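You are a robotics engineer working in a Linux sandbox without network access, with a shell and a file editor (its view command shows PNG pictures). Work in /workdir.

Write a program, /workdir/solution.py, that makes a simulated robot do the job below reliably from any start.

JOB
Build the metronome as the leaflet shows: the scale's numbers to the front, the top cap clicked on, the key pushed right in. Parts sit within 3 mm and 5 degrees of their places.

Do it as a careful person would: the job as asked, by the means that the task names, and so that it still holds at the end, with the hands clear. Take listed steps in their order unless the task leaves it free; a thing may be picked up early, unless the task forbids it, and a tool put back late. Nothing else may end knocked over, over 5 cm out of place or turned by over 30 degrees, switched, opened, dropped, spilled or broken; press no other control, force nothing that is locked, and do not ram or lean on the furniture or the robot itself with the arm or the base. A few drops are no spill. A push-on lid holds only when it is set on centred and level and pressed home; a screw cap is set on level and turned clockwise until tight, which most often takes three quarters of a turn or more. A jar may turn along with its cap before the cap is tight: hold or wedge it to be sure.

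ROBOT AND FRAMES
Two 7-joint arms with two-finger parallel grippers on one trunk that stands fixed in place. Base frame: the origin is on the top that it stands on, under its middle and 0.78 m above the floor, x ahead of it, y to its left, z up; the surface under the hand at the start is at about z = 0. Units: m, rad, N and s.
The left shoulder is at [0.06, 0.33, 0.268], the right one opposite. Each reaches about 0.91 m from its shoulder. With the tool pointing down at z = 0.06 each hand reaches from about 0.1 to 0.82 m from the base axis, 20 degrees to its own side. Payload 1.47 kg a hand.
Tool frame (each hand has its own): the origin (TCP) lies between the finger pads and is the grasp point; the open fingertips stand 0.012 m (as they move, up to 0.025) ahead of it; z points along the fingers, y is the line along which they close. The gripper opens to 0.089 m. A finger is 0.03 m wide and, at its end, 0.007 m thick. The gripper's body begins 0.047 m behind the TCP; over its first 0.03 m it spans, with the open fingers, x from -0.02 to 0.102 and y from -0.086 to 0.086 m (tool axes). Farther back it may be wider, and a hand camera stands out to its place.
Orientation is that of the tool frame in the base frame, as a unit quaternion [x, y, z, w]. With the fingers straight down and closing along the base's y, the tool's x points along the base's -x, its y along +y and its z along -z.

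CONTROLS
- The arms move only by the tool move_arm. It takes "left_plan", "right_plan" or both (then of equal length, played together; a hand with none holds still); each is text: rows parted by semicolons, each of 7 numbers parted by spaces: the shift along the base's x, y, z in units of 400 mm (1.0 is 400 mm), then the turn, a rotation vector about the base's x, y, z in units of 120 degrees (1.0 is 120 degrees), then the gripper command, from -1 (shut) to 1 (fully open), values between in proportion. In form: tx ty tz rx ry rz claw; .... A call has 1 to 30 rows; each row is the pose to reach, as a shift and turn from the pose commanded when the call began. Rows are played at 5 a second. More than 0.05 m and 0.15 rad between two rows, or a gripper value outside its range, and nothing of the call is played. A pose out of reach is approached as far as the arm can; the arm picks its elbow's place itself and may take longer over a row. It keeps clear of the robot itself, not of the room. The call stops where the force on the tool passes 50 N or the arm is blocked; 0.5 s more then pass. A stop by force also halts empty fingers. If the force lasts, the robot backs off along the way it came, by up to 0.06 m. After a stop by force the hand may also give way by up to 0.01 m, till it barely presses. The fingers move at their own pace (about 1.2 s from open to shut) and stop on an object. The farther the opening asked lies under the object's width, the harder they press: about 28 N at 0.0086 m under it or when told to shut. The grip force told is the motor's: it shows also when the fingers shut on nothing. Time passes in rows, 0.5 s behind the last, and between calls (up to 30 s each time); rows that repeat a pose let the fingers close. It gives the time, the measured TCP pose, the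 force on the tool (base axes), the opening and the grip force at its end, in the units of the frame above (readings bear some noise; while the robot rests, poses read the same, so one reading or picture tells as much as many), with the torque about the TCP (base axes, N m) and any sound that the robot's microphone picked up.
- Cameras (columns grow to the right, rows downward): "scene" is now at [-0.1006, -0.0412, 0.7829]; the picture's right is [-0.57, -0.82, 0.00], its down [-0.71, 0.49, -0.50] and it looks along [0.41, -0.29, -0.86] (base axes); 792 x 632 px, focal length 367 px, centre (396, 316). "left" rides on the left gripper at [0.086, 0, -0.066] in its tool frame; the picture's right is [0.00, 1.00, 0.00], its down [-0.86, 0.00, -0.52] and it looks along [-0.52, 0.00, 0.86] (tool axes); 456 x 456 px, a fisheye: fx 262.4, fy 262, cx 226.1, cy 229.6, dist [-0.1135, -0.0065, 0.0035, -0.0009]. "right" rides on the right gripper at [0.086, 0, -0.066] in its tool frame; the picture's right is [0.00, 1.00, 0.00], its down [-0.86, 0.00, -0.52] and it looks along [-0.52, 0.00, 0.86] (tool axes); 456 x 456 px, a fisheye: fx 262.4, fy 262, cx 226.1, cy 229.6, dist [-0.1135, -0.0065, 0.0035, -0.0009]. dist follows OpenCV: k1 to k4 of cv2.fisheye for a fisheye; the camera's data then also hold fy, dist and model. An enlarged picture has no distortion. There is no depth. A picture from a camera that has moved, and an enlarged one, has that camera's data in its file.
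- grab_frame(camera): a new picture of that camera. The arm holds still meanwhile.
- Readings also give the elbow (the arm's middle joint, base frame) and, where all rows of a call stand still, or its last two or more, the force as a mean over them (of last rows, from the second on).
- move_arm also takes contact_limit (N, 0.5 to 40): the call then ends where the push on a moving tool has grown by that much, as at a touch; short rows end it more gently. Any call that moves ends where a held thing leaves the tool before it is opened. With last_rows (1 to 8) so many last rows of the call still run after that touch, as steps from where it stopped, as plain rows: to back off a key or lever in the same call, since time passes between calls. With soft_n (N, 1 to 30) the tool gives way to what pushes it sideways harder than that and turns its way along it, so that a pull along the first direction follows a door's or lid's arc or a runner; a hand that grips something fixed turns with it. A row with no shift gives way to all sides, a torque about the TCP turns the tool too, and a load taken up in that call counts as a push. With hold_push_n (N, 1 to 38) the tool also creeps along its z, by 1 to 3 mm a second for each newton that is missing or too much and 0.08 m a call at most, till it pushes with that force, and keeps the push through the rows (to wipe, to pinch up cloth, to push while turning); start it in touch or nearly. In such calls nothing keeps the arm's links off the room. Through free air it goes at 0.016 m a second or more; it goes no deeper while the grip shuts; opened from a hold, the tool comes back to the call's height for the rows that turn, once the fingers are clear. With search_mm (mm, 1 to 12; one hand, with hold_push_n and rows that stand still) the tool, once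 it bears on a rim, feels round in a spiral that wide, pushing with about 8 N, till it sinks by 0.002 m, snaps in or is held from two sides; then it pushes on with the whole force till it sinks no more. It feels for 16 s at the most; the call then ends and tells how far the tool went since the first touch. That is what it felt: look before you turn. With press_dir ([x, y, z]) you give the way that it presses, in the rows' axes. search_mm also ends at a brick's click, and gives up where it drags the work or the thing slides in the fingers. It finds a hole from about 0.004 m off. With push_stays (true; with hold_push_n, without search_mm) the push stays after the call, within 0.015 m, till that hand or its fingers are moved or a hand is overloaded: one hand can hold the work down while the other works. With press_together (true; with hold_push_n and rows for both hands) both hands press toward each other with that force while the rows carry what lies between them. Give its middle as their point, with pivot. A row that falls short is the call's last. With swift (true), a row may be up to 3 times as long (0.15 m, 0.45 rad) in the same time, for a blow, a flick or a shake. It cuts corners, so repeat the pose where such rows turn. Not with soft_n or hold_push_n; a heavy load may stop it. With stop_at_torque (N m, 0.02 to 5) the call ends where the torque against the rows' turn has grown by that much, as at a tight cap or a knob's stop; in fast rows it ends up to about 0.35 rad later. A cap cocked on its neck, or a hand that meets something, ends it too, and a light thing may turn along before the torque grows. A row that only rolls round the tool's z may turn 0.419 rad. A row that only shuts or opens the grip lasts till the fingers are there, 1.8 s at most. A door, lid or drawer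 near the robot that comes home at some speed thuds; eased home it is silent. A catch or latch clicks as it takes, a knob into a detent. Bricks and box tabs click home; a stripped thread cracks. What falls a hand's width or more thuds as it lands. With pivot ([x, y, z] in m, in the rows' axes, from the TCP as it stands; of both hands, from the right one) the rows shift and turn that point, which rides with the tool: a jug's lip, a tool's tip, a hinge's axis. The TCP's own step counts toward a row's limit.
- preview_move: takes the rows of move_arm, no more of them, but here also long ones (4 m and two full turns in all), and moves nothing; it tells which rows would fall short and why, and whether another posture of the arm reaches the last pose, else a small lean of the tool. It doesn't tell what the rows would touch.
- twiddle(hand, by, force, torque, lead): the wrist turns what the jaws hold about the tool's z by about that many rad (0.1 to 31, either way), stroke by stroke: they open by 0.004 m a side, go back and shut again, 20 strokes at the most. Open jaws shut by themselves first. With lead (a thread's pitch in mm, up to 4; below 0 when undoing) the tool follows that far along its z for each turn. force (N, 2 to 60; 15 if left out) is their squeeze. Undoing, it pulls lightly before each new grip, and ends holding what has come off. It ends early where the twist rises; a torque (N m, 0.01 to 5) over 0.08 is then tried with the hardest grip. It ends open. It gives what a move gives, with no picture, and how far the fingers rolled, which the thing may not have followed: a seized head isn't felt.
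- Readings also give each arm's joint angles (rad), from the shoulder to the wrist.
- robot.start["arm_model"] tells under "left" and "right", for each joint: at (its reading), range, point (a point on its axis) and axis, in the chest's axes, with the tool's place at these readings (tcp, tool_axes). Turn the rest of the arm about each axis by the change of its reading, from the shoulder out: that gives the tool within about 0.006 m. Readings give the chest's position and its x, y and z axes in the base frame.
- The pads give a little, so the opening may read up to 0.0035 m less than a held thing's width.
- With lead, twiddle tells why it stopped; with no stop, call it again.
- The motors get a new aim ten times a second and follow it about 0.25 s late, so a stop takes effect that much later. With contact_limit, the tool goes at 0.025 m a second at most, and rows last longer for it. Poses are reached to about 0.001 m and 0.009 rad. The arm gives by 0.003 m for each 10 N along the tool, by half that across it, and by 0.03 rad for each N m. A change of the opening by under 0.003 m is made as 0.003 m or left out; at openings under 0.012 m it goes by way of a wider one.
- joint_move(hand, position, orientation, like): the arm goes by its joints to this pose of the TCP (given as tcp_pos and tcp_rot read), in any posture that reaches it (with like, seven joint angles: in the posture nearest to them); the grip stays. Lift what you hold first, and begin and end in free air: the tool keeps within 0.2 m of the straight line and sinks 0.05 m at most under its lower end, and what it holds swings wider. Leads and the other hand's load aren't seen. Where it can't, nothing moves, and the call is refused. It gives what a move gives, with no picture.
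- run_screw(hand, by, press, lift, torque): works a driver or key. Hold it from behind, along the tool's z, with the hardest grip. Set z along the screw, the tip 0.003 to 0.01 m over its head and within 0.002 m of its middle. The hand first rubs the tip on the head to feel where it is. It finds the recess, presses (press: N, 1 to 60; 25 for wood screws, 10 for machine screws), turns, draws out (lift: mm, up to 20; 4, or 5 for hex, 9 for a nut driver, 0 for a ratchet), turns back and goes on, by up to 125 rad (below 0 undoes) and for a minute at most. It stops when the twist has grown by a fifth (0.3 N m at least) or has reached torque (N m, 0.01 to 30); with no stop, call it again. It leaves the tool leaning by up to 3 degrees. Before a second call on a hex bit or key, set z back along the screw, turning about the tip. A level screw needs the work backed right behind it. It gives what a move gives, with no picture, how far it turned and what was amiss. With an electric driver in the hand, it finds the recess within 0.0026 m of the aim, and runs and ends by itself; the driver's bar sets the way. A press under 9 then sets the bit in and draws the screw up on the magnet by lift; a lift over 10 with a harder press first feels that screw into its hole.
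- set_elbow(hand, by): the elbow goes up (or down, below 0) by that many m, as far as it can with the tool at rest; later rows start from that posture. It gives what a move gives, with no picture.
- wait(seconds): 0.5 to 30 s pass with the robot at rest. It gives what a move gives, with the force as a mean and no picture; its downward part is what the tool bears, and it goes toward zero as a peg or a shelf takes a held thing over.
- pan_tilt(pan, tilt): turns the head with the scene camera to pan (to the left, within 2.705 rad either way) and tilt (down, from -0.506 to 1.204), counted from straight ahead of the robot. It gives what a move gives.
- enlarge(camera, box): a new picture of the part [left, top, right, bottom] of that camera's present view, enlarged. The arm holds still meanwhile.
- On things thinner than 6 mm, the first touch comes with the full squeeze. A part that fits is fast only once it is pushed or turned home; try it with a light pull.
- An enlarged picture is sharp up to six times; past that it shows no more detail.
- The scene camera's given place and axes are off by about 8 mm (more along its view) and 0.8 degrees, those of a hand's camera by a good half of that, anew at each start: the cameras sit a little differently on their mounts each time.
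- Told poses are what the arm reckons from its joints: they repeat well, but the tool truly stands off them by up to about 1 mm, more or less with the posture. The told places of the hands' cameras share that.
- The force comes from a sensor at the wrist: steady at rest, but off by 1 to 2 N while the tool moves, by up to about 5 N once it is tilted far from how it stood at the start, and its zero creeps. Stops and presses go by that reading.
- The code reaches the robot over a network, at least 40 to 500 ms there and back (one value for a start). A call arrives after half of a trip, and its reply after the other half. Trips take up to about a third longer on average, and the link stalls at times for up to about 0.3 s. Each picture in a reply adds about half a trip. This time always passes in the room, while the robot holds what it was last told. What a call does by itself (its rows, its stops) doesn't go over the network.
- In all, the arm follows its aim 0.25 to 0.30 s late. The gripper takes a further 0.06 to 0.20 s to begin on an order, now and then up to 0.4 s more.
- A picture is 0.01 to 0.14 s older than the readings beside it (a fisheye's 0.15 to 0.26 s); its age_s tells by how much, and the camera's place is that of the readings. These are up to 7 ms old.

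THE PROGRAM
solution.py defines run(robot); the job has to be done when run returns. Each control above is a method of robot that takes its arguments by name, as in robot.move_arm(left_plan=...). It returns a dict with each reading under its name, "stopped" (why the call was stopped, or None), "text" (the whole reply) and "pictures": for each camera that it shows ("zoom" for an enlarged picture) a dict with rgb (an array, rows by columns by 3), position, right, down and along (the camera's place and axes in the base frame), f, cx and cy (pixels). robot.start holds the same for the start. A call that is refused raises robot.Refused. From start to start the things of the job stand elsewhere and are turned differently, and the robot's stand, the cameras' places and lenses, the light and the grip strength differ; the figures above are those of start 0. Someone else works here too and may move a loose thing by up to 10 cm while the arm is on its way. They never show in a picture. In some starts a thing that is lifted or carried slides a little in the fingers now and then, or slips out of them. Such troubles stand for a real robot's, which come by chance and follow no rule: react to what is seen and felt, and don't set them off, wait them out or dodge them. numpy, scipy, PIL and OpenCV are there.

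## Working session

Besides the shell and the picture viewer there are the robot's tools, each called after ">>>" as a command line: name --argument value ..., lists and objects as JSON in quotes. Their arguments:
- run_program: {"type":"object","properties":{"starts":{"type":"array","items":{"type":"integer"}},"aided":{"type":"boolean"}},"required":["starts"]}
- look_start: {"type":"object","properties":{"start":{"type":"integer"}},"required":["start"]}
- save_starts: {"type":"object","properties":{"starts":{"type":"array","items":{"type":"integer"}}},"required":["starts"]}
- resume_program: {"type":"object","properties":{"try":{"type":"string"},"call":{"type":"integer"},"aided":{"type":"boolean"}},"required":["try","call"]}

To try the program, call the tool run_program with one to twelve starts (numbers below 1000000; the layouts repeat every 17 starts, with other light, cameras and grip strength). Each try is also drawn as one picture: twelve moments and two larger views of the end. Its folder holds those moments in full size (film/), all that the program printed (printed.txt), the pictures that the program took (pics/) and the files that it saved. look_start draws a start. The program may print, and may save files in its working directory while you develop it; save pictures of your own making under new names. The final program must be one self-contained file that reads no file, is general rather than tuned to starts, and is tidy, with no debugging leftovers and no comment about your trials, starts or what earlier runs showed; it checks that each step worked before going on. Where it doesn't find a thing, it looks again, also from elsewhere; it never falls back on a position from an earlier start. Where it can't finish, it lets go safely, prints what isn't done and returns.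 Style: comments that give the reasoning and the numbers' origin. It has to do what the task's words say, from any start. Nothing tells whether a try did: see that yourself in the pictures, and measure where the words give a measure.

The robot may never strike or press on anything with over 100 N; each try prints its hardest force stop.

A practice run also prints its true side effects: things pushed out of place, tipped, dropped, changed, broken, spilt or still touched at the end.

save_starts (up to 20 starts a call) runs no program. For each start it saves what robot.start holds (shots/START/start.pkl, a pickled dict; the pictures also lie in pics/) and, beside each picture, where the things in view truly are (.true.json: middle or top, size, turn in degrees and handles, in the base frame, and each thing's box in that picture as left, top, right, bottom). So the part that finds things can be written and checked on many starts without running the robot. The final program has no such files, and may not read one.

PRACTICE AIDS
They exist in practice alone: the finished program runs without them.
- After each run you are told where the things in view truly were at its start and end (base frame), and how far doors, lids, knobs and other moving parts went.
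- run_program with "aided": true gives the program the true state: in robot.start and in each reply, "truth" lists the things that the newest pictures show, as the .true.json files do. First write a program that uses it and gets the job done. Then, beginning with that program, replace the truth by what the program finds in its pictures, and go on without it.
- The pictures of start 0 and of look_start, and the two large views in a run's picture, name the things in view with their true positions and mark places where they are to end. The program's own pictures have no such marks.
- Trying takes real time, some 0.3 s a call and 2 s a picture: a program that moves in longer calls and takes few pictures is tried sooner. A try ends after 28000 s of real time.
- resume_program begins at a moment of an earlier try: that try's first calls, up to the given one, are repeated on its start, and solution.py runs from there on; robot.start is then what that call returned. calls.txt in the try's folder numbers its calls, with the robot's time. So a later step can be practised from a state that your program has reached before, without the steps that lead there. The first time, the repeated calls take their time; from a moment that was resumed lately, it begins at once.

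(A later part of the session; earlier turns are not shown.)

```bash
cd /workdir && cat src/c_shape.py src/d_parts.py
```

```text
# -------------------------------------------------------------------- shapes

def rectangle(xs, ys, z):
    return [(xs[0], ys[0], z), (xs[1], ys[0], z), (xs[1], ys[1], z), (xs[0], ys[1], z)]


class Shape:
    """A thing's edges, as points with tangents, and the solids that hide them.

    It is built in mm and kept in m.
    """

    def __init__(self, spacing=2.0):
        self.spacing = spacing
        self.edges, self.barrels, self.solids, self.bounds = [], [], [], []
        self.corners = np.zeros((0, 3))

    def line(self, start, end):
        start, end = np.array(start, float), np.array(end, float)
        # A long edge errs as a whole, so it must not outweigh the short ones by much.
        count = int(np.clip(norm(end - start) / self.spacing, 8, 22))
        points = np.linspace(start, end, count + 2)[1:-1]
        self.edges.append(np.c_[points * MM, np.tile(unit(end - start), (len(points), 1))])
        return self

    def loop(self, corners):
        for index, corner in enumerate(corners):
            self.line(corners[index - 1], corner)
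        return self

    def circle(self, centre, radius, axis):
        first = unit(np.cross(axis, np.roll(axis, 1)))
        angles = np.linspace(0, 2 * np.pi, max(int(7 * radius / self.spacing), 20), endpoint=False)
        spokes = np.outer(np.cos(angles), first) + np.outer(np.sin(angles), np.cross(axis, first))
        return np.c_[(centre + radius * spokes) * MM, np.cross(axis, spokes)]

    def ring(self, centre, radius):
        self.edges.append(self.circle(centre, radius, (0, 0, 1)))
        return self

    def solid(self, corners):
        corners = np.array(corners) * MM
        self.corners = np.vstack([self.corners, corners])
        self.bounds.append((corners.min(axis=0), corners.max(axis=0)))
        self.solids.append(np.unique(ConvexHull(corners).equations.round(7), axis=0))
        return self

    def frustum(self, foot, top, with_foot=False):
        for low, high in zip(foot, top):
            self.line(low, high)
        if with_foot:
            self.loop(foot)
        return self.loop(top).solid(foot + top)

    def block(self, xs, ys, zs, with_foot=False):
        return self.frustum(rectangle(xs, ys, zs[0]), rectangle(xs, ys, zs[1]), with_foot)

    def screen(self, xs, ys, zs):
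        """A block that only hides."""
        return self.solid(rectangle(xs, ys, zs[0]) + rectangle(xs, ys, zs[1]))

    def barrel(self, start, end, radius):
        """A cylinder; its two outlines depend on where it is seen from."""
        axis = self.line(start, end).edges.pop()
        self.barrels.append((axis, radius * MM))
        rims = [self.circle(centre, radius, axis[0, 3:])[:, :3] for centre in (start, end)]
        return self.solid(np.vstack(rims) / MM)

    def hides(self, points, eye):
        """Which points a solid hides from the eye (both in the shape's frame)."""
        hidden = np.zeros(len(points), bool)
        for planes in self.solids:
            # The solid is shrunk a little, so that it does not hide its own edges.
            outside = points @ planes[:, :3].T + planes[:, 3] + 0.15 * MM
            rate = (eye - points) @ planes[:, :3].T + 1e-12
            crossing = -outside / rate
            enter = np.where(rate < 0, crossing, 0).max(axis=1)
            leave = np.where(rate > 0, crossing, 1).min(axis=1)
            hidden |= np.maximum(enter, 0) < np.minimum(leave, 1)
        return hidden

    def outline(self, eye):
        """The edge points that the eye sees, each with its tangent."""
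        edges = list(self.edges)
        for axis, radius in self.barrels:
            aside = np.c_[radius * unit(np.cross(axis[:, 3:], eye - axis[:, :3])), 0 * axis[:, 3:]]
            edges += [axis + aside, axis - aside]
        edges = np.vstack(edges)
        return edges[~self.hides(edges[:, :3], eye)]

    def points(self):
        edges = self.edges + [axis for axis, _ in self.barrels]
        return np.vstack([self.corners] + [edge[:, :3] for edge in edges])

    def gap(self, points, enough):
        """How far the nearest of the points is from the shape, up to enough."""
        for planes, (low, high) in zip(self.solids, self.bounds):
            near = points[((points > low - enough) & (points < high + enough)).all(axis=1)]
            if len(near):
                enough = min(enough, (planes[:, :3] @ near.T + planes[:, 3:]).max(axis=0).min())
        return enough


# The kit's measures, in mm, come from calibrated close-ups of the parts. Each
# part's frame has its origin under its middle (the key's on its axis) and is
# turned as in the finished metronome: x to the back, y to the left, z up. The
# board's frame is the plinth's, on top of the mat.

def plinth_shape():
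    shape = Shape(3.0).block((-59.8, 59.8), (-59.8, 59.8), (0.5, 15.9), with_foot=True)
    for y in (-1, 1):
        shape.ring((14, 16 * y, 30), 1.7).barrel((14, 16 * y, 16), (14, 16 * y, 28), 3)
        for x in (-1, 1):
            shape.loop(rectangle((39 * x, 45 * x), (39 * y, 45 * y), 21))
            shape.screen((39 * x, 45 * x), (39 * y, 45 * y), (16, 21))
    for x in (-83.5, 83.5):                 # the mat's borders beside the plinth
        shape.line((x, -110, 0), (x, 110, 0))
    return shape


def movement_shape():
    shape = Shape().block((-26, 26), (-24, 24), (0, 13.9))
    shape.block((-10, 6), (-24, 24), (14, 27.9)).block((-10, 6), (-12.9, 12.9), (28, 39.9))
    shape.loop(rectangle((-4.5, 0.4), (-9.6, 9.6), 40))
    shape.ring((16, -16, 13.9), 3.5).ring((16, 16, 13.9), 3.5)
    shape.ring((-18, 0, 39.7), 6).ring((-18, 0, 39.7), 2.6)
    return shape.barrel((-18, 0, 14), (-18, 0, 39.5), 6)


def scale_shape():
    return Shape().block((-1.9, 1.9), (-8.9, 8.9), (0.1, 149.9), with_foot=True)


def rod_shape():
    shape = Shape(1.0).barrel((0, 0, 0), (0, 0, 85), 2.2).barrel((0, 0, 89), (0, 0, 153), 2.2)
    shape.barrel((0, 0, 85), (0, 0, 89), 5).ring((0, 0, 85.1), 5).ring((0, 0, 89), 5)
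    return shape.ring((0, 0, 155), 1).ring((0, 0, 2), 2.2)


def weight_shape():
    shape = Shape().barrel((0, 0, 0), (0, 0, 16), 10.4)
    return shape.ring((0, 0, 16), 10.3).ring((0, 0, 15.9), 2.9).ring((0, 0, 0), 10.3)


def case_shape():
    foot, top = rectangle((-54, 54), (-54, 54), 0), rectangle((-37.3, 11.3), (-24, 24), 184)
    shape = Shape(4.0).frustum(foot, top, with_foot=True)
    shape.loop(rectangle((-31.3, 5.3), (-18.1, 18.1), 184))
    shape.loop([(-50.8, 42.2, 36), (-50.8, -42.2, 36), (-38.1, -19.3, 176), (-38.1, 19.3, 176)])
    return shape.loop([(-11, -49.2, 30), (3, -49.2, 30), (3, -51.4, 16), (-11, -51.4, 16)])


def cap_shape():
    shape = Shape().block((-26, 26), (-25.7, 25.7), (3.6, 10.2), with_foot=True)
    shape.block((-17.6, 17.6), (-17.6, 17.6), (3.4, 0))
    shape.screen((-4.5, 4.5), (-4.5, 4.5), (10.2, 27))
    return shape.ring((0, 0, 24.5), 8.7).barrel((0, 0, 20), (0, 0, 24.5), 8.7)


def key_shape():
    shape = Shape().block((-1.8, 1.8), (-36, -19), (-11.8, 11.8), with_foot=True)
    return shape.barrel((0, -19, 0), (0, 34, 0), 2.5).line((-1, 36, 0), (1, 36, 0))


def slot_shape():
    """The scale's holder."""
    return Shape().block((-11.3, 11.3), (-16, 16), (0, 20)).loop(rectangle((-2.5, 2.5), (-9.7, 9.7), 20))


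def socket_shape():
    """The rod's holder."""
    return Shape().barrel((0, 0, 0), (0, 0, 30), 11).ring((0, 0, 30), 10.9).ring((0, 0, 29.9), 3)


def fittings_shape():
    """What is fixed on the board besides the plinth: the parts' holders."""
    shape = Shape().screen((36, 58), (118.6, 150.6), (0, 20))
    shape.barrel((41, 204, 0), (41, 204, 31), 11)
    for x in (-54.3, -41.7):
        for y in (-295.5, -267.5):
            shape.screen((x - 3, x + 3), (y - 3, y + 3), (0, 15))
    return shape


def surroundings_shape():
    """Where the hand may not go, in the board's frame."""
    # The leaflet leans back from just behind the board.
    shape = Shape().solid(rectangle((90, 300), (-215, 215), -8) + rectangle((90, 300), (-215, 215), 48)
                          + rectangle((280, 300), (-215, 215), 305))
    # Other gear stands behind the board, closest at its right end, and under a shelf.
    shape.screen((125, 500), (-700, -215), (-8, 125)).screen((200, 500), (215, 700), (-8, 125))
    shape.screen((235, 500), (-700, 700), (-8, 800))
    # The left hand watches from high off the board's left end.
    shape.screen((-130, 80), (470, 800), (400, 800))
    # A lamp's shade hangs over the board's left end.
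    return shape.barrel((131, 320, 295), (131, 320, 460), 78)


def hand_shape(opening):
    """What the gripper hides of a picture, in the tool's frame."""
    shape = Shape().screen((-30, 30), (-70, 70), (-100, -43))
    half, tip = opening / 2 / MM, finger_reach(opening) / MM
    for side in (-1, 1):
        inner = side * (half - 0.8)
        shape.screen((-16, 16), (inner, side * (half + 8)), (tip - 20, tip + 1))
        shape.screen((-16, 16), (inner, side * (half + 14)), (tip - 45, tip - 6))
        shape.screen((-16, 16), (inner, side * (half + 40)), (-50, tip - 36))
    return shape


@lru_cache(maxsize=64)
def hand_skin(opening):
    """Points on the hand's surface, in the tool's frame, for keeping it clear."""
    half, tip = opening / 2 / MM, finger_reach(opening) / MM
    boxes = [((-26, 26), (-60, 60), (-80, -47), 7),         # body
             ((-37, 37), (-63, 63), (-150, -80), 8),
             ((-58, -33), (-18, 18), (-125, -75), 8),       # cable socket
             ((70, 103), (-17, 17), (-86, -48), 7),         # camera
             ((37, 80), (-6, 6), (-120, -75), 8)]           # its bracket
    for side in (-1, 1):
        boxes += [((-15, 15), (side * half, side * (half + 7)), (tip - 10, tip), 4),
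                  ((-15, 15), (side * half, side * (half + 12)), (tip - 36, tip - 10), 5),
                  ((-16, 16), (side * half, side * (half + 24)), (tip - 55, tip - 36), 7),
                  ((-16, 16), (side * half, side * (half + 43)), (-77, tip - 55), 7)]
    points = [[(42 * np.cos(angle), 42 * np.sin(angle), z)  # wrist
               for angle in np.arange(0, 360, 20) * DEG for z in range(-290, -150, 15)]]
    for *spans, spacing in boxes:
        axes = [np.linspace(a, b, int(np.ceil(abs(b - a) / spacing)) + 1) for a, b in spans]
        grid = np.stack(np.meshgrid(*axes), axis=-1).reshape(-1, 3)
        points.append(grid[(grid[:, :, None] == np.array(spans)).any(axis=(1, 2))])
    return np.vstack(points) * MM


class Grip:
    """A way to hold a part: the tool's pose in its frame, and the width there.

    The fingertips reach to the point tips, with their middle aside of it by
    slide along the tool's x. They open by spare more than the width, and enough
    for a thin part to lean. A makeshift grip only takes the part to a better
    place; a low one goes down to what it lies on; a roll turns the grip about the
    part's y. Lengths in mm, angles in degrees.
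    """

    def __init__(self, tips, width, yaw, lean, slide, spare=8, makeshift=False, low=False, roll=0):
        self.width, self.kind = width * MM, (tips, lean, slide)
        self.opening = max(width + spare, 22) * MM
        self.makeshift, self.low, self.roll, self.rank = makeshift, low, roll * DEG, 0
        self.pose = (turn(y=self.roll) @ hand_pose(np.array(tips) * MM, yaw * DEG, lean * DEG)
                     @ shift(x=slide * MM, z=-finger_reach(self.width)))


def grips_at(tips, width, yaws, leans=(0,), slides=(0,), **options):
    return [Grip(tips, width, yaw, lean, slide, **options)
            for lean in leans for slide in slides for yaw in yaws]


def side_grips(z, past, width, yaws, leans, low=False):
    """Makeshift grips for a part that has fallen over: at height z, so far past its axis.

    A leaning hand reaches a thin part on the mat with the fingers' corners alone.
    """
    return [Grip((side * past * np.cos(yaw * DEG), side * past * np.sin(yaw * DEG), z), width, yaw,
                 side * lean, -15 * side * np.sign(90 - lean) * low, makeshift=True, low=low)
            for lean in leans for side in (-1, 1) for yaw in yaws]


def stick_grips(width, yaws):
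    """Side grips on the scale or the rod. The first ones, which lean along it, can stand it up."""
    return [grip for z, leans in ((138, (45, 35, 28, 25)), (120, (45,)), (135, (90,)), (110, (90, 70)),
                                  (65, (90, 70, 110)), (35, (90, 110, 135)), (12, (90, 110, 135, 152)))
            for past, low in ((6, False), (2, True)) for grip in side_grips(z, past, width, yaws, leans, low)]


def spins(count):
    return headings(np.arange(count) * 360 / count)


def flips(z):
    """No turn, and the half turn end over end at height z."""
    return [np.eye(4), shift(z=2 * z * MM) @ turn(y=np.pi)]


class Part:
    """One part of the kit and what is known of where it is. Lengths in mm, angles in degrees.

    base: the part that it goes on; seat: its place in that part's frame.
    way, depth: the direction in which it goes in, and how far from the mouth.
    nose: its point that meets the mouth first; hover: how far off it is lined up, and at what yaw.
    grips: the ways to hold it, the surest first.
    play: how its pose may differ from the seat (three shifts, three turns).
    twins: the turns that leave it the same; look_alikes: those that only a close look tells apart.
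    rests: the turns about x and y in which it may come to lie after a fall.
    holder: its place on the board, if it comes in a holder; holder_shape: that holder's edges.
    sides: the two yaws from which it is checked.
    """

    def __init__(self, name, shape, base=None, seat=(0, 0, 0), depth=0, grips=(),
                 hover=(0, 0, 10, 0), way=(0, 0, -1), nose=(0, 0, 0), play=(1.5, 1.5, 0.3, 0.2, 0.2, 1),
                 twins=spins(1), look_alikes=spins(1), rests=((0, 0),), holder=None, holder_shape=None,
                 sides=(-115, 120)):
        self.name, self.shape, self.base = name, shape, base
        self.seat = shift(*np.array(seat) * MM)
        self.way, self.depth = np.array(way), depth * MM
        self.nose, self.hover = np.array(nose) * MM, shift(*np.array(hover[:3]) * MM) @ turn(z=hover[3] * DEG)
        self.slim = name in ("scale", "rod", "weight")      # measured from the side as well
        # The scale's long straight edges find more of their like by chance than those of other parts.
        self.chance = 0.1 if name == "scale" else 0.0
        self.grips, self.play, self.sides = grips, play, sides
        for index, grip in enumerate(grips):
            grip.rank = np.log1p(sum(other.kind != grip.kind for other in grips[:index]))
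        self.twins, self.look_alikes = twins, look_alikes
        self.holder, self.holder_shape = holder and shift(*np.array(holder) * MM), holder_shape
        self.middle = (shape.corners.min(axis=0) + shape.corners.max(axis=0)) / 2
        self.size = np.ptp(shape.corners, axis=0).max()
        self.length = self.size * np.eye(3)[np.ptp(shape.corners, axis=0).argmax()]     # as a vector
        self.rests = [self.resting(turn(x * DEG, y * DEG)) for x, y in rests]
        self.pose = None
        self.last_held = None   # its pose before it slipped or was laid down
        self.astray = False     # whether it lies otherwise than upright on the mat, in its holder or its seat
        self.tumbled = False    # whether it ever did
        self.roll = 0.0         # how far it is turned on its seat: the key may go in with its wing flat
        self.doubts = 0         # grow when a close look or the fingers do not find it
        self.fitted, self.tries, self.presses = base is None, 0, 0

    def resting(self, spin):
        """Its pose when it lies turned like that on a level surface, with its middle over the origin."""
        return shift(*-apply(spin, self.middle)[:2], -apply(spin, self.shape.corners)[:, 2].min()) @ spin

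    def stances(self):
        """All its rests at all headings, in steps that move its ends by 2.5 mm."""
        return [heading @ rest for rest in self.rests for heading in spins(max(int(1.25 * self.size / MM), 36))]

    def goal(self, short=0.0, roll=None):
        """Its pose when it is that far short of its seat."""
        return (self.base.pose @ self.seat @ shift(*-short * self.way)
                @ turn(y=self.roll if roll is None else roll))

    def next_roll(self):
        """The hand can turn the seated key by 45 degrees at a time."""
        return min(self.roll + 45 * DEG, 0.0)

    def ideal(self):
        """Its pose on the plinth, if no seat under it had any play."""
        return self.base.ideal() @ self.seat if self.base else self.pose

    def corners(self):
        return apply(self.pose, self.shape.corners)

    def off_centre(self):
        """How far its middle is to the back and to the left of the ideal."""
        return (apply(inv(self.ideal()) @ self.pose, self.middle) - self.middle)[:2]

    def left_to_go(self):
        return (self.nose - apply(inv(self.goal()) @ self.pose, self.nose)) @ self.way

    def misfit(self, point):
        """How far the part is off its seat: the distance at a point of it, and the angle."""
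        off = inv(self.goal()) @ self.pose
        return norm(apply(off, point) - point), min(norm(turn_of(off @ twin)) for twin in self.twins)

    def at_seat(self):
        """Whether it is past the mouth of its seat, so that it only needs pressing or setting right."""
        distance, angle = self.misfit(self.nose)
        return distance < np.clip(self.depth - 4 * MM, 3 * MM, 12 * MM) and angle < 10 * DEG

    def in_place(self):
        """The job's 3 mm and 5 degrees, less the error of measuring them."""
        distance, angle = self.misfit(self.nose if self.name == "rod" else self.middle)
        if self.name == "key":              # its hole holds it sideways
            distance = self.left_to_go()
        return distance < 2.6 * MM and angle < 4.5 * DEG and not self.roll


def make_kit():
    """The parts in the leaflet's order."""
    plinth = Part("plinth", plinth_shape())
    movement = Part(
        "movement", movement_shape(), plinth, seat=(-2, 0, 16), depth=14, nose=(16, 0, 0),
        rests=((0, 0), (90, 0), (-90, 0), (0, -93), (0, 128)),
        grips=grips_at((-2, 0, 9), 48, (0, 180), (-6, 6, -15, 15, -25, 25))
        + grips_at((-9, 0, 20), 30, (-90, 90), (0, -6, -12, 12))
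        + grips_at((-2, 0, 31), 26, (0, 180), (0, -6, 6), (0, -7, 7))
        + grips_at((0, 0, 6), 52, (-90, 90), (0, -6, -12, 12), (0, -9, 9))
        + side_grips(7, -5, 52, (-90, 90), (70, 85)) + side_grips(9, -3, 48, (0, 180), (70, 85)))
    scale = Part(
        "scale", scale_shape(), movement, seat=(-2, 0, 28), depth=12, hover=(0, 0, 22, -45),
        play=(1.5, 1.5, 0.3, 2, 2, 2), rests=((0, 90), (90, 0)),
        holder=(47, 134.5, 0), holder_shape=slot_shape(),
        grips=grips_at((0, 0, 112), 4, (-90, 90), spare=28) + grips_at((0, 0, 125), 18, (0,), slides=(9,))
        + stick_grips(18, (0, 180)) + stick_grips(4, (-90, 90)))
    rod = Part(
        "rod", rod_shape(), movement, seat=(-18, 0, 14), depth=26, hover=(0, 22, 10, 0),
        play=(0.8, 0.8, 0.3, 2, 2, 0), twins=spins(24), look_alikes=flips(77.5), rests=((0, 90),),
        holder=(41.5, 204.6, 0), holder_shape=socket_shape(),
        grips=grips_at((0, 0, 114), 4.5, (0,), slides=(-7, -10)) + stick_grips(4.5, (0,)))
    weight = Part(
        "weight", weight_shape(), rod, seat=(0, 0, 89), depth=66, hover=(0, 0, 25, 0),
        twins=[flip @ spin for flip in flips(8) for spin in spins(24)], rests=((0, 0), (0, 90)),
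        grips=grips_at((0, 0, 8), 21, (0,), (0, 8, 16), (-7,))
        + grips_at((0, 0, 10), 21, (0,), (0, -15, 15, -30, 30), (0, -7, 7))
        + grips_at((0, 0, 12.3), 21, (0,), spare=3.5, makeshift=True)
        + grips_at((0, 0, 14), 21, (0,), (-45, 45), makeshift=True) + side_grips(12, 3, 21, (0,), (75,)))
    case = Part(
        "case", case_shape(), plinth, seat=(0, 0, 16), depth=5, hover=(0, 0, 183, 0),
        play=(2, 2, 0.3, 0.2, 0.2, 2),
        grips=grips_at((-7, 0, 163), 55, (0, 180), (0, -10, 10)))
    cap = Part(
        "cap", cap_shape(), case, seat=(-13, 0, 181), depth=3, hover=(0, 0, 25, 0),
        twins=spins(2), rests=((0, 0), (0, 140), (0, 180)),
        grips=grips_at((0, 0, 13), 18, range(-180, 180, 15))
        + grips_at((0, 0, 17), 18, range(-180, 180, 15), (-20, 20))
        + side_grips(9, 3, 52, (0, 90), (90, 100)) + side_grips(12, 3, 52, (0, 90), (140, 160, 180)))
    key = Part(
        "key", key_shape(), plinth, seat=(-4.2, -43, 39), depth=16, hover=(0, -40, 0, 0),
        way=(0, 1, 0), nose=(0, 36, 0), play=(1.5, 3, 0.5, 1, 5, 2), sides=(-70, -130),
        twins=[np.eye(4), turn(y=np.pi)], rests=((0, -90), (0, 0)), holder=(-48.6, -290.6, 14),
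        grips=grips_at((0, -25, 1), 4, (90,), (45,))
        + grips_at((0, -32, -2), 24, (90,), (45,), (15,), low=True, roll=90)
        + grips_at((0, -27, -2), 24, (-90, 90), (0,), (0, -10, 10), makeshift=True, low=True, roll=90)
        + grips_at((0, -27, 2), 4, (-90, 90), makeshift=True)
        + [grip for roll in (90, 0) for grip in grips_at(
            (0, 18, -2.5), 5, (-90, 90), (0,), (-18, 0, 18), makeshift=True, low=True, roll=roll)])
    return [plinth, movement, scale, rod, weight, case, cap, key]


BOARD_TOP = 8 * MM
BOARD_HALF = (87.5 * MM, 350 * MM)
```

```bash
cd /workdir && cat src/e_vision.py src/f_camera.py; cat dev/logger.py dev/slip.sh dev/replay.sh dev/n.sh dev/end.py
```

```text
# -------------------------------------------------------------------- vision

def camera_pose(picture):
    pose = shift(*picture["position"])
    axes = np.array([picture["right"], picture["down"], picture["along"]]).T
    pose[:3, :3] = Rotation.from_matrix(axes).as_matrix()
    return pose


def sample(image, pixels):
    pixels = pixels.astype(np.float32)
    return cv2.remap(image, pixels[..., 0], pixels[..., 1], cv2.INTER_LINEAR,
                     borderMode=cv2.BORDER_REPLICATE)


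class View:
    """An enlarged picture, with the tool's pose and the camera's mount on it."""

    def __init__(self, picture, tool, mount, arms):
        self.rgb, self.focal = picture["rgb"], picture["f"]
        self.centre = np.array([picture["cx"], picture["cy"]]) - 0.5
        self.tool, self.mount = tool, mount
        self.from_side = len(arms) > 1
        self.hands = [(hand_shape(arm.opening), arm.pose) for arm in arms]
        # The root brings edges in the shade up to those in the light.
        self.image = cv2.GaussianBlur(np.sqrt((self.rgb.astype(np.float32) + 4) / 259), (0, 0), 0.8)
        self.directions = directions(self.image)

    @property
    def camera(self):
        return self.tool @ self.mount

    def project(self, points):
        local = apply(inv(self.camera), points)
        return self.focal * local[..., :2] / np.maximum(local[..., 2:], 1e-6) + self.centre

    def shows(self, points, screens=()):
        pixels = self.project(points)
        shown = ((pixels > 4) & (pixels < np.array(self.rgb.shape[1::-1]) - 5)).all(axis=1)
        for shape, pose in [*self.hands, *screens]:
            back = inv(pose)
            shown[shown] = ~shape.hides(apply(back, points[shown]), place_of(back @ self.camera))
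        return shown

    def edges(self, shape, pose, screens=()):
        """The shape's edge points that this picture would show."""
        edges = shape.outline(place_of(inv(pose) @ self.camera))
        return edges[self.shows(apply(pose, edges[:, :3]), screens)]

    def match(self, shape, pose, reach, screens=()):
        """Seeks an edge in the picture within reach of each seen edge point."""
        edges = self.edges(shape, pose, screens)
        return Matches(self, edges, pose, reach) if len(edges) > 3 else None


class Matches:
    """For edge points of a shape, the lines in a picture that they belong on."""

    def __init__(self, view, edges, pose, reach):
        self.view, self.points = view, edges[:, :3]
        pixels = view.project(apply(pose, self.points))
        along = unit(view.project(apply(pose, self.points + 0.1 * MM * edges[:, 3:])) - pixels)
        self.normals = along[:, ::-1] * (1, -1)
        depth = apply(inv(view.camera) @ pose, self.points)[:, 2]
        self.pixel = depth / view.focal                 # a pixel's size at each point
        span = np.maximum(reach / self.pixel, 2.0)[:, None]
        steps = np.arange(-np.ceil(span.max()) - 2, np.ceil(span.max()) + 3)
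        across = pixels[:, None] + steps[None, :, None] * self.normals[:, None]
        # Averaging along the edge takes out the grain.
        strips = [sample(view.image, across + side * along[:, None])
                  for side in np.linspace(-3, 3, 5)]
        slope = norm(np.gradient(np.mean(strips, axis=0), axis=1), axis=2)
        before, here, after = slope[:, :-2], slope[:, 1:-1], slope[:, 2:]
        steps = steps[1:-1]
        peaks = (here >= before) & (here > after) & (np.abs(steps) <= span)
        best = (peaks * here * np.exp(-(steps / span) ** 2)).argmax(axis=1)
        pick = np.arange(len(best)), best
        bend = np.maximum(2 * here[pick] - before[pick] - after[pick], 1e-9)
        offset = steps[best] + np.clip((after[pick] - before[pick]) / (2 * bend), -0.5, 0.5)
        self.targets = pixels + offset[:, None] * self.normals
        # An edge counts as far as it stands out from the grain and runs the right way.
        strength = (peaks * here)[pick] ** 2
        lengthwise = (norm(strips[-1] - strips[0], axis=2)[:, 1:-1][pick] / 6) ** 2
        self.trust = strength / (strength + 8 * lengthwise + 0.008 ** 2)

    def misses(self, pose):
        """How far each point lies off its line, in m at the thing."""
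        pixels = self.view.project(apply(pose, self.points))
        return ((pixels - self.targets) * self.normals).sum(axis=1) * self.pixel


def fit(arrange, spreads, start, reaches=(3, 2, 1.2, 0.8, 0.8)):
    """Finds the numbers that lay shapes on the edges in pictures.

    arrange(numbers) gives a list of (view, shape, pose, screens). spreads tells
    how far from zero each number is expected, and reaches how far edges are
    sought in each round, in mm; start is the first guess, in spreads. Returns the
    numbers and the share of the edge points that lie on an edge in the end.
    """
    scaled = start

    def misses(scaled):
        return np.concatenate([found.misses(item[2]) for found, item
                               in zip(matches, arrange(scaled * spreads)) if found])

    for reach in reaches:
        matches = [view.match(shape, pose, reach * MM, screens)
                   for view, shape, pose, screens in arrange(scaled * spreads)]
        if not any(matches):
            return scaled * spreads, 0.0
        trust = np.concatenate([found.trust for found in matches if found])
        # An edge is known to half a pixel, and its bevel adds a fifth of a mm.
        noise = np.hypot(np.concatenate([found.pixel for found in matches if found]) / 2, 0.2 * MM)
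        miss = misses(scaled)
        slopes = np.stack([(misses(scaled + step) - miss) / 0.01
                           for step in 0.01 * np.eye(len(scaled))], axis=1)
        change = np.zeros(len(scaled))
        for _ in range(4):
            scale = np.maximum(noise, reach * MM / 3)
            weights = trust / (1 + ((miss + slopes @ change) / scale) ** 2)
            # Neighbours on an edge err alike: about ten count as one.
            weighted = slopes.T * weights / (10 * scale ** 2)
            change = -np.linalg.solve(weighted @ slopes + np.eye(len(scaled)),
                                      weighted @ miss + scaled)
        scaled = scaled + change
    return scaled * spreads, np.mean(trust * np.exp(-(misses(scaled) / (2.5 * noise)) ** 2))


def directions(image):
    """For each pixel, which way an edge runs there and how clearly.

    A direction is given by its doubled angle, which is the same for light on
    dark and dark on light.
    """
    dy, dx = np.gradient(image, axis=(0, 1))
    doubled = np.dstack([(dy * dy - dx * dx).sum(axis=2), (-2 * dx * dy).sum(axis=2)])
    return doubled / ((dx * dx + dy * dy).sum(axis=2, keepdims=True) + 0.02 ** 2)


def doubled(tangents):
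    angle = 2 * np.arctan2(tangents[..., 1], tangents[..., 0])
    return np.stack([np.cos(angle), np.sin(angle)], axis=-1)


def guesses(views, shape, pose, spreads, screens, about, count):
    """The likeliest of many random changes to a pose, in spreads.

    The best of each lot, judged on blurred pictures, are scattered again, more
    narrowly and with less blur.
    """
    seen = [(view, view.edges(shape, pose, screens)) for view in views if count]
    seen = [(view, edges[::len(edges) // 100 + 1]) for view, edges in seen if len(edges)]
    if not seen:
        return []

    def placed(points, changes):
        turns = Rotation.from_rotvec((changes * spreads)[:, 3:]).as_matrix()
        points = apply(inv(about) @ pose, points) @ turns.transpose(0, 2, 1)
        return apply(about, points + (changes * spreads)[:, None, :3])

    def ranked(changes, blur):
        score = 0
        for view, edges in seen:
            pixels = view.project(placed(edges[:, :3], changes))
            tangents = view.project(placed(edges[:, :3] + MM * edges[:, 3:], changes)) - pixels
            width = max(blur * view.focal / norm(place_of(about) - place_of(view.camera)), 1.0)
            field = sample(cv2.GaussianBlur(view.directions, (0, 0), width), pixels)
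            score = score + (field * doubled(tangents)).sum(axis=(1, 2))
        return changes[np.argsort(-score)]

    chance, blur, scatter = np.random.default_rng(0), max(spreads[:3].max() / 4, 1.3 * MM), 0.2
    changes = ranked(chance.normal(0, 1.3, (2500, 6)), blur)
    while blur > MM:
        blur *= 0.55
        changes = ranked(np.repeat(changes[:100], 15, axis=0) + chance.normal(0, scatter, (1500, 6)), blur)
        scatter *= 0.55
    points, chosen = placed(seen[0][1][:, :3], changes), []
    while len(changes) and len(chosen) < count:
        chosen.append(changes[0])
        apart = np.abs(points - points[0]).max(axis=(1, 2)) > 3 * MM
        changes, points = changes[apart], points[apart]
    return chosen


def fit_pose(views, shape, pose, spreads, screens=(), about=None, tries=0):
    """Refines a pose, from itself and from so many tries further off.

    spreads are three shifts (mm) and three turns (degrees) in the frame about, by
    default the shape's own. Returns the pose and its share of edges found.
    """
    about = pose if about is None else about
    within = inv(about) @ pose
    spreads = np.array(spreads) * np.repeat([MM, DEG], 3)

    def arrange(numbers):
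        there = about @ nudge(numbers[:6]) @ within
        return [(view, shape, shift(*numbers[6:] * view.from_side) @ there, screens) for view in views]

    starts = [np.zeros(6)] + guesses(views, shape, pose, spreads, screens, about, tries)
    if any(view.from_side for view in views):
        # The two arms agree to about a mm, so the left camera may show it shifted by that.
        spreads, starts = np.r_[spreads, [0.8 * MM] * 3], np.pad(starts, ((0, 0), (0, 3)))
    # Of two fits that are about as good, the nearer one is the likelier.
    numbers, share = max((fit(arrange, spreads, start) for start in starts),
                         key=lambda result: result[1] - 0.01 * norm(result[0] / (spreads + 1e-9)))
    return about @ nudge(numbers[:6]) @ within, share


def sweep(view, shape, middle, half_size, stances, count, before=None):
    """The likeliest poses of a shape in one of the stances, in a level area around middle.

    The picture is laid flat at each height where the shape has level edges.
    There the edges look the same wherever the shape stands, so that one
    correlation tries all places. What an earlier view before shows too counts less.
    """
    cell = max(1.2 * norm(place_of(view.camera) - middle) / view.focal, 0.7 * MM)
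    margin = int(max(norm(apply(stance, shape.points())[:, :2], axis=1).max() for stance in stances) / cell) + 5
    xs, ys = (np.arange(-int(half / cell) - margin, int(half / cell) + margin + 1) * cell
              for half in half_size)
    grid = np.stack(np.meshgrid(xs, ys, 0.0), axis=-1).reshape(-1, 3) + middle

    @lru_cache(maxsize=None)
    def field(view, height):
        pixels = view.project(grid + (0, 0, height)).reshape(len(ys), len(xs), 2)
        inside = ((pixels > 1) & (pixels < np.array(view.rgb.shape[1::-1]) - 2)).all(axis=2)
        return directions(sample(view.image, pixels)) * inside[..., None]

    def scores(view, stamps):
        return cv2.GaussianBlur(sum(cv2.matchTemplate(field(view, height), stamp, cv2.TM_CCORR)
                                    for height, stamp in stamps.items()), (0, 0), 0.7)

    found = []
    for stance in stances:
        edges = shape.outline(apply(inv(stance), place_of(view.camera) - middle))
        edges = np.c_[apply(stance, edges[:, :3]), edges[:, 3:] @ stance[:3, :3].T]
        edges = edges[np.abs(edges[:, 5]) < 0.7]
        cells = np.round(edges[:, :2] / cell).astype(int) + margin
        heights = np.where(np.abs(edges[:, 5]) < 0.01, edges[:, 2].round(3), 4 * (edges[:, 2] / 4).round(3))
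        stamps = {height: np.zeros((2 * margin + 1, 2 * margin + 1, 2), np.float32) for height in heights}
        for height, (column, row), angle in zip(heights, cells, doubled(edges[:, 3:])):
            stamps[height][row, column] += angle / len(edges)
        score = scores(view, stamps)
        if before:
            score -= 0.7 * np.maximum(cv2.dilate(scores(before, stamps), np.ones((3, 3))), 0)
        rows, columns = np.nonzero(score == cv2.dilate(score, np.ones((9, 9))))
        for index in np.argsort(-score[rows, columns])[:count]:
            row, column = rows[index], columns[index]
            place = middle + np.array([xs[column + margin], ys[row + margin], 0])
            found.append((score[row, column], shift(*place) @ stance))
    poses = []
    for _, pose in sorted(found, key=lambda item: -item[0]):
        if all(norm(place_of(pose) - place_of(other)) > 4 * MM
               or norm(turn_of(inv(other) @ pose)) > 20 * DEG for other in poses):
            poses.append(pose)
            if len(poses) == count:
                break
    return poses


class Camera:
    """The camera on a hand. The other hand may be in its view, too."""

    def __init__(self, robot, arm, *other):
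        self.robot, self.arm, self.arms = robot, arm, (arm, *other)
        self.lens = robot.start["pictures"][arm.side]
        self.told_mount = inv(arm.pose) @ camera_pose(self.lens)
        self.mount = self.told_mount

    def look(self, points, margin=0.0):
        """An enlarged picture that holds the points, with a margin round them."""
        lens = self.lens
        local = apply(inv(self.arm.pose @ self.mount), points)
        angle = np.minimum(np.arccos(unit(local)[:, 2]), 1.1)
        radius = angle * np.polyval([*lens["dist"][::-1], 1], angle ** 2)
        pixels = lens["f"] * radius[:, None] * unit(local[:, :2]) + (lens["cx"], lens["cy"])
        size = np.array(lens["rgb"].shape[1::-1])
        extra = lens["f"] * margin / norm(local, axis=1).mean()
        low, high = pixels.min(axis=0) - extra, pixels.max(axis=0) + extra
        # No smaller than a sixth, past which nothing is gained, and off the fisheye's rim.
        middle = np.clip((low + high) / 2, size / 7, size * 6 / 7)
        low = np.maximum(np.minimum(low, middle - size / 12), size / 20)
        high = np.minimum(np.maximum(high, middle + size / 12), size * 19 / 20)
        box = [int(round(number)) for number in (*low, *high)]
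        picture = self.robot.enlarge(camera=self.arm.side, box=box)["pictures"]["zoom"]
        # The picture's data give the tool's pose more finely than the readings do.
        tool = camera_pose(picture) @ inv(self.told_mount)
        return View(picture, tool, self.mount, self.arms)

    def calibrate(self, sightings, points):
        """Finds the mount with which all sightings of one fixed thing agree.

        Each sighting is a view and the pose at which it showed the thing.
        Returns the thing's true pose and the worst view's miss in pixels.
        """
        targets = [view.project(apply(pose, points)) for view, pose in sightings]
        first, mount = sightings[0][1], self.mount
        level = shift(first[0, 3], first[1, 3], BOARD_TOP) @ turn(z=yaw_of(first))
        # The mount's stated error; the thing is level on the board as far as the arm is true.
        spreads = np.array([4 * MM] * 3 + [0.5 * DEG] * 3 + [20 * MM, 20 * MM, 0.4 * MM]
                           + [0.15 * DEG, 0.15 * DEG, 3 * DEG])

        def misses(scaled):
            numbers, parts = scaled * spreads, []
            for (view, _), target in zip(sightings, targets):
                view.mount = self.mount = mount @ nudge(numbers[:6])
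                parts.append(view.project(apply(level @ nudge(numbers[6:]), points)) - target)
            return np.array(parts)

        scaled = least_squares(lambda scaled: np.r_[misses(scaled).ravel(), scaled],
                               np.zeros(12), loss="soft_l1").x
        return level @ nudge((scaled * spreads)[6:]), norm(misses(scaled), axis=2).mean(axis=1).max()

# ---- development harness (not part of the final program)
import pickle as _pk, traceback as _tb, cv2 as _cv
class _Log:
    def __init__(s,r):
        s._r=r; s.Refused=r.Refused; s.start=r.start; s.log=[]; s._add('start',{},r.start)
    def _add(s,n,k,o):
        o=dict(o); o['pictures']={c:{**p,'rgb':_cv.imencode('.png',p['rgb'])[1]} for c,p in o.get('pictures',{}).items()}
        s.log.append((n,k,o))
    def __getattr__(s,n):
        f=getattr(s._r,n)
        def g(**k):
            try: o=f(**k)
            except s._r.Refused as e:
                s.log.append((n,k,{'refused':str(e)})); raise
            s._add(n,k,o); return o
        return g
_run=run
def run(robot):
    global _LOG
    _LOG=r=_Log(robot)
    try: _run(r)
    except Exception: _tb.print_exc(file=__import__('sys').stdout)
    finally: _pk.dump(r.log,open('log.pkl','wb'))

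def heard(arm):
    import re
    return re.findall(r'heard[^\n;]*',arm.reply['text'])
def _fmt(x):
    if isinstance(x,np.ndarray):
        if x.shape==(4,4): x=np.r_[place_of(x)/MM,turn_of(x)/DEG]
        return '['+' '.join('%.1f'%v for v in x.ravel())+']'
    return '%.2f'%x if isinstance(x,(float,np.floating)) else str(x)
def note(*a):
    open('notes.txt','a').write('%d '%(len(_LOG.log)-1)+' '.join(map(_fmt,a))+'\n')
_fit_pose=fit_pose; _FITS=[]; _look=Camera.look
def _lk(s,*a,**k):
    v=_look(s,*a,**k); v.call=len(_LOG.log)-1; v.opening=[(a.opening,a.pose) for a in s.arms]; return v
Camera.look=_lk
def fit_pose(views,shape,pose,spreads,screens=(),about=None,tries=0):
    r=_fit_pose(views,shape,pose,spreads,screens,about,tries)
    nm=lambda s:getattr(s,'name',None)
    _FITS.append(dict(views=[(v.call,v.tool,v.mount,v.opening) for v in views],shape=nm(shape),pose=pose,spreads=spreads,screens=[(nm(s),p) for s,p in screens],about=about,tries=tries,out=r))
    _pk.dump(_FITS,open('fits.pkl','wb'))
    return r
for _n in [n for n in list(globals()) if n.endswith('_shape')]:
    def _w(f,n):
        def g(*a):
            s=f(*a); s.name=n[:-6]; return s
        return g
    globals()[_n]=_w(globals()[_n],_n)
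# usage: slip.sh "scale rod" howmany
cd /workdir; (cat dev/x_drop.py; echo "WHICH='$1'.split(); HOWMANY=$2"; cat dev/x_slip.py) > /tmp/x.py; sh dev/build.sh /tmp/x.py
# usage: replay.sh run upto
cd /workdir; sh dev/build.sh; (echo "RUN='$1'; UPTO=$2"; cat dev/x_replay.py) >> solution.py
# usage: n.sh run [from-pattern]
sed -n "/${2:-.}/,\$p" /workdir/runs/$1/notes.txt | grep -v 'force on the tool changed' | cut -c1-220
# usage: end.py run-glob...  last true offsets in the plinth's frame (mm)
import sys,pickle,glob,numpy as np
N={'clockwork movement':(-2,0,44),'tempo scale':(-4,0,127),'pendulum rod':(-20,0,115.5),'sliding weight':(-20,0,135),'pyramid case':(0,0,116),'top cap':(-13,0,219),'winding key':(-4,-43,46.5)}
for g in sys.argv[1:]:
  for r in sorted(glob.glob(f'/workdir/runs/{g}/log.pkl')):
    T={t['name']:t for c in pickle.load(open(r,'rb')) for t in c[2].get('truth',[])}
    if 'metronome plinth' not in T: continue
    P=T['metronome plinth']; a=-np.radians(P['yaw']+90); R=np.array([[np.cos(a),-np.sin(a),0],[np.sin(a),np.cos(a),0],[0,0,1]])
    print(r.split('/')[-2],' '.join('%s(%.1f,%.1f)'%(n.split()[1][:3],*(R@(np.array(T[n]['centre'])-[*P['centre'][:2],0])*1000-s)[:2]) for n,s in N.items()))
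```

```bash
cd /workdir && cat dev/lab.py dev/x_replay.py dev/x_slip.py dev/x_drop.py; ls dev; ls runs | tail -20
```

```text
import sys,glob; sys.path.insert(0,'/workdir/dev')
from off import loadlog,picviews,sheet,CAMR,pickle
for _f in sorted(glob.glob('/workdir/src/[a-z]_*.py')): exec(compile(open(_f).read(),_f,'exec'))
np.set_printoptions(precision=2,suppress=True,linewidth=170)
TOLD=shift(0.08647,0.0010,-0.06563); TOLD[:3,:3]=CAMR
from types import SimpleNamespace as NS
def arms(o,tool): return [NS(opening=a,pose=b) for a,b in (o if isinstance(o,list) else [(o,tool)])]
def mkviews(run,mount=None,opening=0.089):
    return {k:View(p,camera_pose(p)@inv(TOLD),TOLD if mount is None else mount,arms(opening,camera_pose(p)@inv(TOLD))) for k,p in picviews(run).items()}
def six(T): return np.r_[place_of(T)/MM,turn_of(T)/DEG]
def draw(v,items,k=2,screens=()):
    im=cv2.resize(v.rgb,None,fx=k,fy=k,interpolation=cv2.INTER_CUBIC)
    for j,(s,T) in enumerate(items):
        P=apply(T,s.outline(place_of(inv(T)@v.camera))[:,:3]); P=P[v.shows(P,[i for n,i in enumerate(items) if n!=j]+list(screens))]
        for u in v.project(P): cv2.circle(im,tuple(((u+.5)*k*8-4).astype(int)),8 if k>1 else 4,[(0,255,255),(255,0,255),(0,255,0),(255,255,0)][j%4],-1,cv2.LINE_AA,3)
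    return im
def edge_report(shape,obs,reach=1.2,names=None):
    """obs: (view,pose,screens). Per edge: best displacement (mm) and radius change."""
    out=[]
    for i,e in enumerate(list(shape.edges)+list(shape.barrels)):
        s=Shape(); s.solids=shape.solids
        if isinstance(e,tuple): s.barrels=[e]; P=e[0][:,:3]; t=e[0][0,3:]; kind='barrel'
        else: s.edges=[e]; P=e[:,:3]; t=e[0,3:]; kind='line' if np.allclose(e[:,3:],t) else 'ring'
        c=P.mean(0); A=[];b=[];w=[]
        for v,T,sc in obs:
            m=v.match(s,T,reach*MM,sc)
            if not m: continue
            r=m.misses(T); J=[(m.misses(T@shift(*d))-r)/1e-4 for d in np.eye(3)*1e-4]
            p0=m.points.copy(); d=p0-c
            if kind=='barrel': d-=np.outer(d@t,t)
            m.points=p0+unit(d)*1e-4*(kind!='line'); J.append((m.misses(T)-r)/1e-4)
            A.append(np.array(J).T); b.append(-r/MM); w.append(m.trust**2/(1+(m.pixel/0.0003)**2))
        if not A: continue
        A=np.vstack(A);b=np.concatenate(b);w=np.concatenate(w);x=np.zeros(4)
        if w.sum()<8: continue
        for _ in range(20):
            W=w/(1+((A@x-b)/0.2)**2); x=np.linalg.solve(A.T*W@A+np.eye(4)*0.3,A.T*W@b)
        print(i,kind,(c/MM).round(1),'xyz'[np.abs(t).argmax()] if kind!='ring' else 'r%.1f'%(norm(P[0]-c)/MM),x,'n%d'%w.sum(),'mad %.2f'%np.median(abs(A@x-b)))
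def note(*a): print(*[six(x) if getattr(x,'shape',0)==(4,4) else x for x in a])
def loadfits(run):
    L=loadlog(run); F=pickle.load(open(glob.glob(f'/workdir/runs/{run}/fits.pkl')[0],'rb')); V={}; S={}
    def sh(n):
        if n not in S: S[n]=globals()[n+'_shape']()
        return S[n]
    for f in F:
        for c,tool,m,o in f['views']:
            if c not in V: V[c]=View(L[c][2]['pictures']['zoom'],tool,m,arms(o,tool)); V[c].call=c; V[c].opening=o
        f['call']=c; f['views']=[V[v[0]] for v in f['views']]; f['name']=f['shape']; f['shape']=sh(f['shape']); f['screens']=[(sh(n),p) for n,p in f['screens'] if n]
    return F
def refit(f,**k): return fit_pose(**{**{q:f[q] for q in('views','shape','pose','spreads','screens','about','tries')},**k})
import os
if os.path.exists('/tmp/m.png'): os.remove('/tmp/m.png')
def crop(v,P,half,n=300):
    u=v.project(np.array([P]))[0]; s=v.focal/norm(P-place_of(v.camera))*half
    M=np.array([[2*s/n,0,u[0]-s],[0,2*s/n,u[1]-s]])
    return cv2.warpAffine(v.rgb,M,(n,n),flags=cv2.WARP_INVERSE_MAP|cv2.INTER_CUBIC)

class _Replay:
    def __init__(s,r):
        s._r=r; s.Refused=r.Refused; s.L=_pk.load(open('/workdir/runs/%s/log.pkl'%RUN,'rb')); s.i=0; s.start=s._o(); s.skip={}; d=None
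        for l in open('/workdir/runs/%s/notes.txt'%RUN):
            if ' DROP ' in l: d=int(l.split()[0])
            elif d and ' stop ' in l: s.skip[d]=int(l.split()[0]); d=None
    def _o(s):
        o=dict(s.L[s.i][2]); o['pictures']={c:{**p,'rgb':_cv.imdecode(p['rgb'],1)} for c,p in o['pictures'].items()}; return o
    def __getattr__(s,n):
        def g(**k):
            if s.i>=UPTO: return getattr(s._r,n)(**k)
            s.i+=1; assert s.L[s.i][0]==n,(s.i,n)
            if s.i in s.skip: s.i=s.skip[s.i]; return dict(s._o(),stopped='the held thing left the tool')
            return s._o()
        return g
_run1=run
def run(robot): _run1(_Replay(robot))
_rng=np.random.default_rng(); _close=Hand.close_on
_todo=list(_rng.choice(WHICH,HOWMANY,replace=False))
def _cl(s,part,grip):
    _close(s,part,grip); DROP['left']=None
    if part.name in _todo:
        _todo.remove(part.name); DROP['left']=_rng.uniform(0.035,{'scale':0.15,'key':0.17,'rod':0.22,'movement':0.15}.get(part.name,0.3))
Hand.close_on=_cl

# ---- practice only: opens the fingers on the way, to stand for a slip
_play=Arm.play; DROP={'left':None}
def _dropplay(s,poses,**o):
    poses=list(poses)
    if s.side=='right' and DROP['left'] is not None and not o:
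        at=s.aim
        for i,p in enumerate(poses):
            DROP['left']-=norm(place_of(p)-place_of(at)); at=p
            if DROP['left']<0:
                DROP['left']=None; _play(s,poses[:i+1]); w=s.opening; note('DROP',s.pose)
                s.asked=w+0.006; _play(s,(poses[i+1:]+poses[-1:]*2)[:2]); _play(s,[shift(z=0.03)@s.aim,shift(z=0.06)@s.aim][:2*(w>0.01)]+[])
                s.asked=0; _play(s,[s.aim]*3); return 'the held thing left the tool'
    return _play(s,poses,**o)
Arm.play=_dropplay
base.py
build.sh
calls.py
capdata.py
e1.py
e2.py
e3.py
e4.py
e5.py
e6.py
e7.py
e8.py
ed.py
end.py
fell.py
jt.py
lab.py
lean.py
logger.py
m0.npy
mock.py
mont.py
n.sh
off.py
p.py
plan.py
q.py
replan.py
replay.sh
show.py
slip.sh
tr.py
x_drop.py
x_elbow.py
x_replay.py
x_roll.py
x_side.py
x_slip.py
x_stat.py
x_tip.py
x_window.py
034_start23
034_start25
034_start27
034_start28
034_start29
034_start30
034_start31
034_start5
035_start0
035_start10
035_start12
035_start13
035_start3
035_start4
036_start12
037_start11
037_start14
037_start16
037_start5
037_start8
```

```bash
cd /workdir && sh dev/n.sh 037_start8 'DROP.*weight' | head -60; echo ------; sh dev/n.sh 037_start5 'slipped' | tail -40
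```

```text
------
300 find plinth [-0.5 -0.1 -0.1 -0.0 -0.1 -0.0] 1.00
300 likely key [-49.1 -290.8 14.0 -0.0 1.1 0.0] 0.66
300 find key [-49.1 -290.8 14.0 -0.0 1.1 0.0] 1.00
300 find cap [55.5 -280.7 0.1 -0.1 0.0 174.3] 0.63
303 likely rod [41.2 204.5 0.0 0.4 -3.0 0.0] 0.15
303 find weight [-53.4 115.8 -0.1 -0.0 -0.0 -0.8] 0.84
307 likely rod [-19.7 1.5 30.2 -2.9 0.1 -0.8] 0.29
308 likely rod [41.4 204.7 0.0 -1.0 0.4 0.0] 0.13
311 likely rod [41.2 204.3 0.0 2.9 -4.6 0.0] 0.15
314 likely rod [-19.0 1.3 30.2 -0.5 6.3 -0.8] 0.19
319 likely rod [-19.6 1.3 30.3 0.5 0.2 -0.8] 0.32
320 likely rod [41.7 204.7 -0.0 -0.3 0.3 0.0] 0.11
328 hunt rod [334.1 -277.9 13.2] [325.7 -311.5 15.1] 88.02 0.46
337 hunt rod [325.9 -311.3 13.1] [325.5 -311.7 14.9] 88.21 0.46
346 hunt rod [261.0 -393.8 12.9] [262.6 -416.2 5.0] 83.53 0.34
355 hunt rod [329.6 -381.8 13.1] [325.1 -311.8 14.2] 87.90 0.48
367 hunt rod [454.9 -797.5 12.9] [441.6 -788.5 29.7] 67.14 0.36
376 hunt rod [357.9 -454.7 12.9] [343.8 -471.3 22.2] 90.07 0.39
376 TROUBLE the hand can't get at the rod
381 find case [-54.4 -159.2 -0.1 0.0 0.1 110.4] 0.57
381 likely plinth [-1.2 0.1 -0.1 -0.0 -0.1 -0.0] 0.46
381 find plinth [-1.2 0.1 -0.1 -0.0 -0.1 -0.0] 1.00
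381 likely key [-50.7 -290.0 14.0 -0.0 1.8 -0.3] 0.63
381 find key [-50.7 -290.0 14.0 -0.0 1.8 -0.3] 1.00
381 find cap [53.3 -279.8 0.1 -0.0 0.0 174.3] 0.64
384 likely rod [41.4 204.5 0.0 0.6 -3.7 0.0] 0.16
384 find weight [-55.1 115.7 -0.1 -0.0 -0.0 -0.7] 0.85
388 likely rod [-20.3 1.5 30.2 -2.5 0.5 -0.8] 0.28
389 likely rod [41.3 204.2 0.0 3.6 -3.9 -0.0] 0.16
392 likely rod [41.3 204.6 -0.0 -0.6 0.3 0.0] 0.11
395 likely rod [-19.4 1.5 30.2 -0.7 6.6 -0.8] 0.18
400 likely rod [-20.5 1.6 30.2 1.1 0.0 -0.8] 0.32
401 likely rod [41.7 204.3 -0.0 3.4 -3.8 0.0] 0.15
409 hunt rod [321.6 -279.0 13.2] [324.6 -312.2 14.4] 87.98 0.46
418 hunt rod [324.2 -311.0 13.2] [324.3 -312.3 15.1] 87.70 0.46
427 hunt rod [258.7 -394.1 12.9] [260.0 -420.9 2.5] 92.57 0.30
436 hunt rod [327.8 -381.8 13.1] [328.3 -382.5 13.6] 93.54 0.32
446 hunt rod [396.1 -741.0 12.9] [388.0 -736.0 24.1] 75.20 0.35
455 hunt rod [346.6 -466.1 12.9] [348.7 -462.2 6.4] 90.63 0.36
455 TROUBLE the hand can't get at the rod
```

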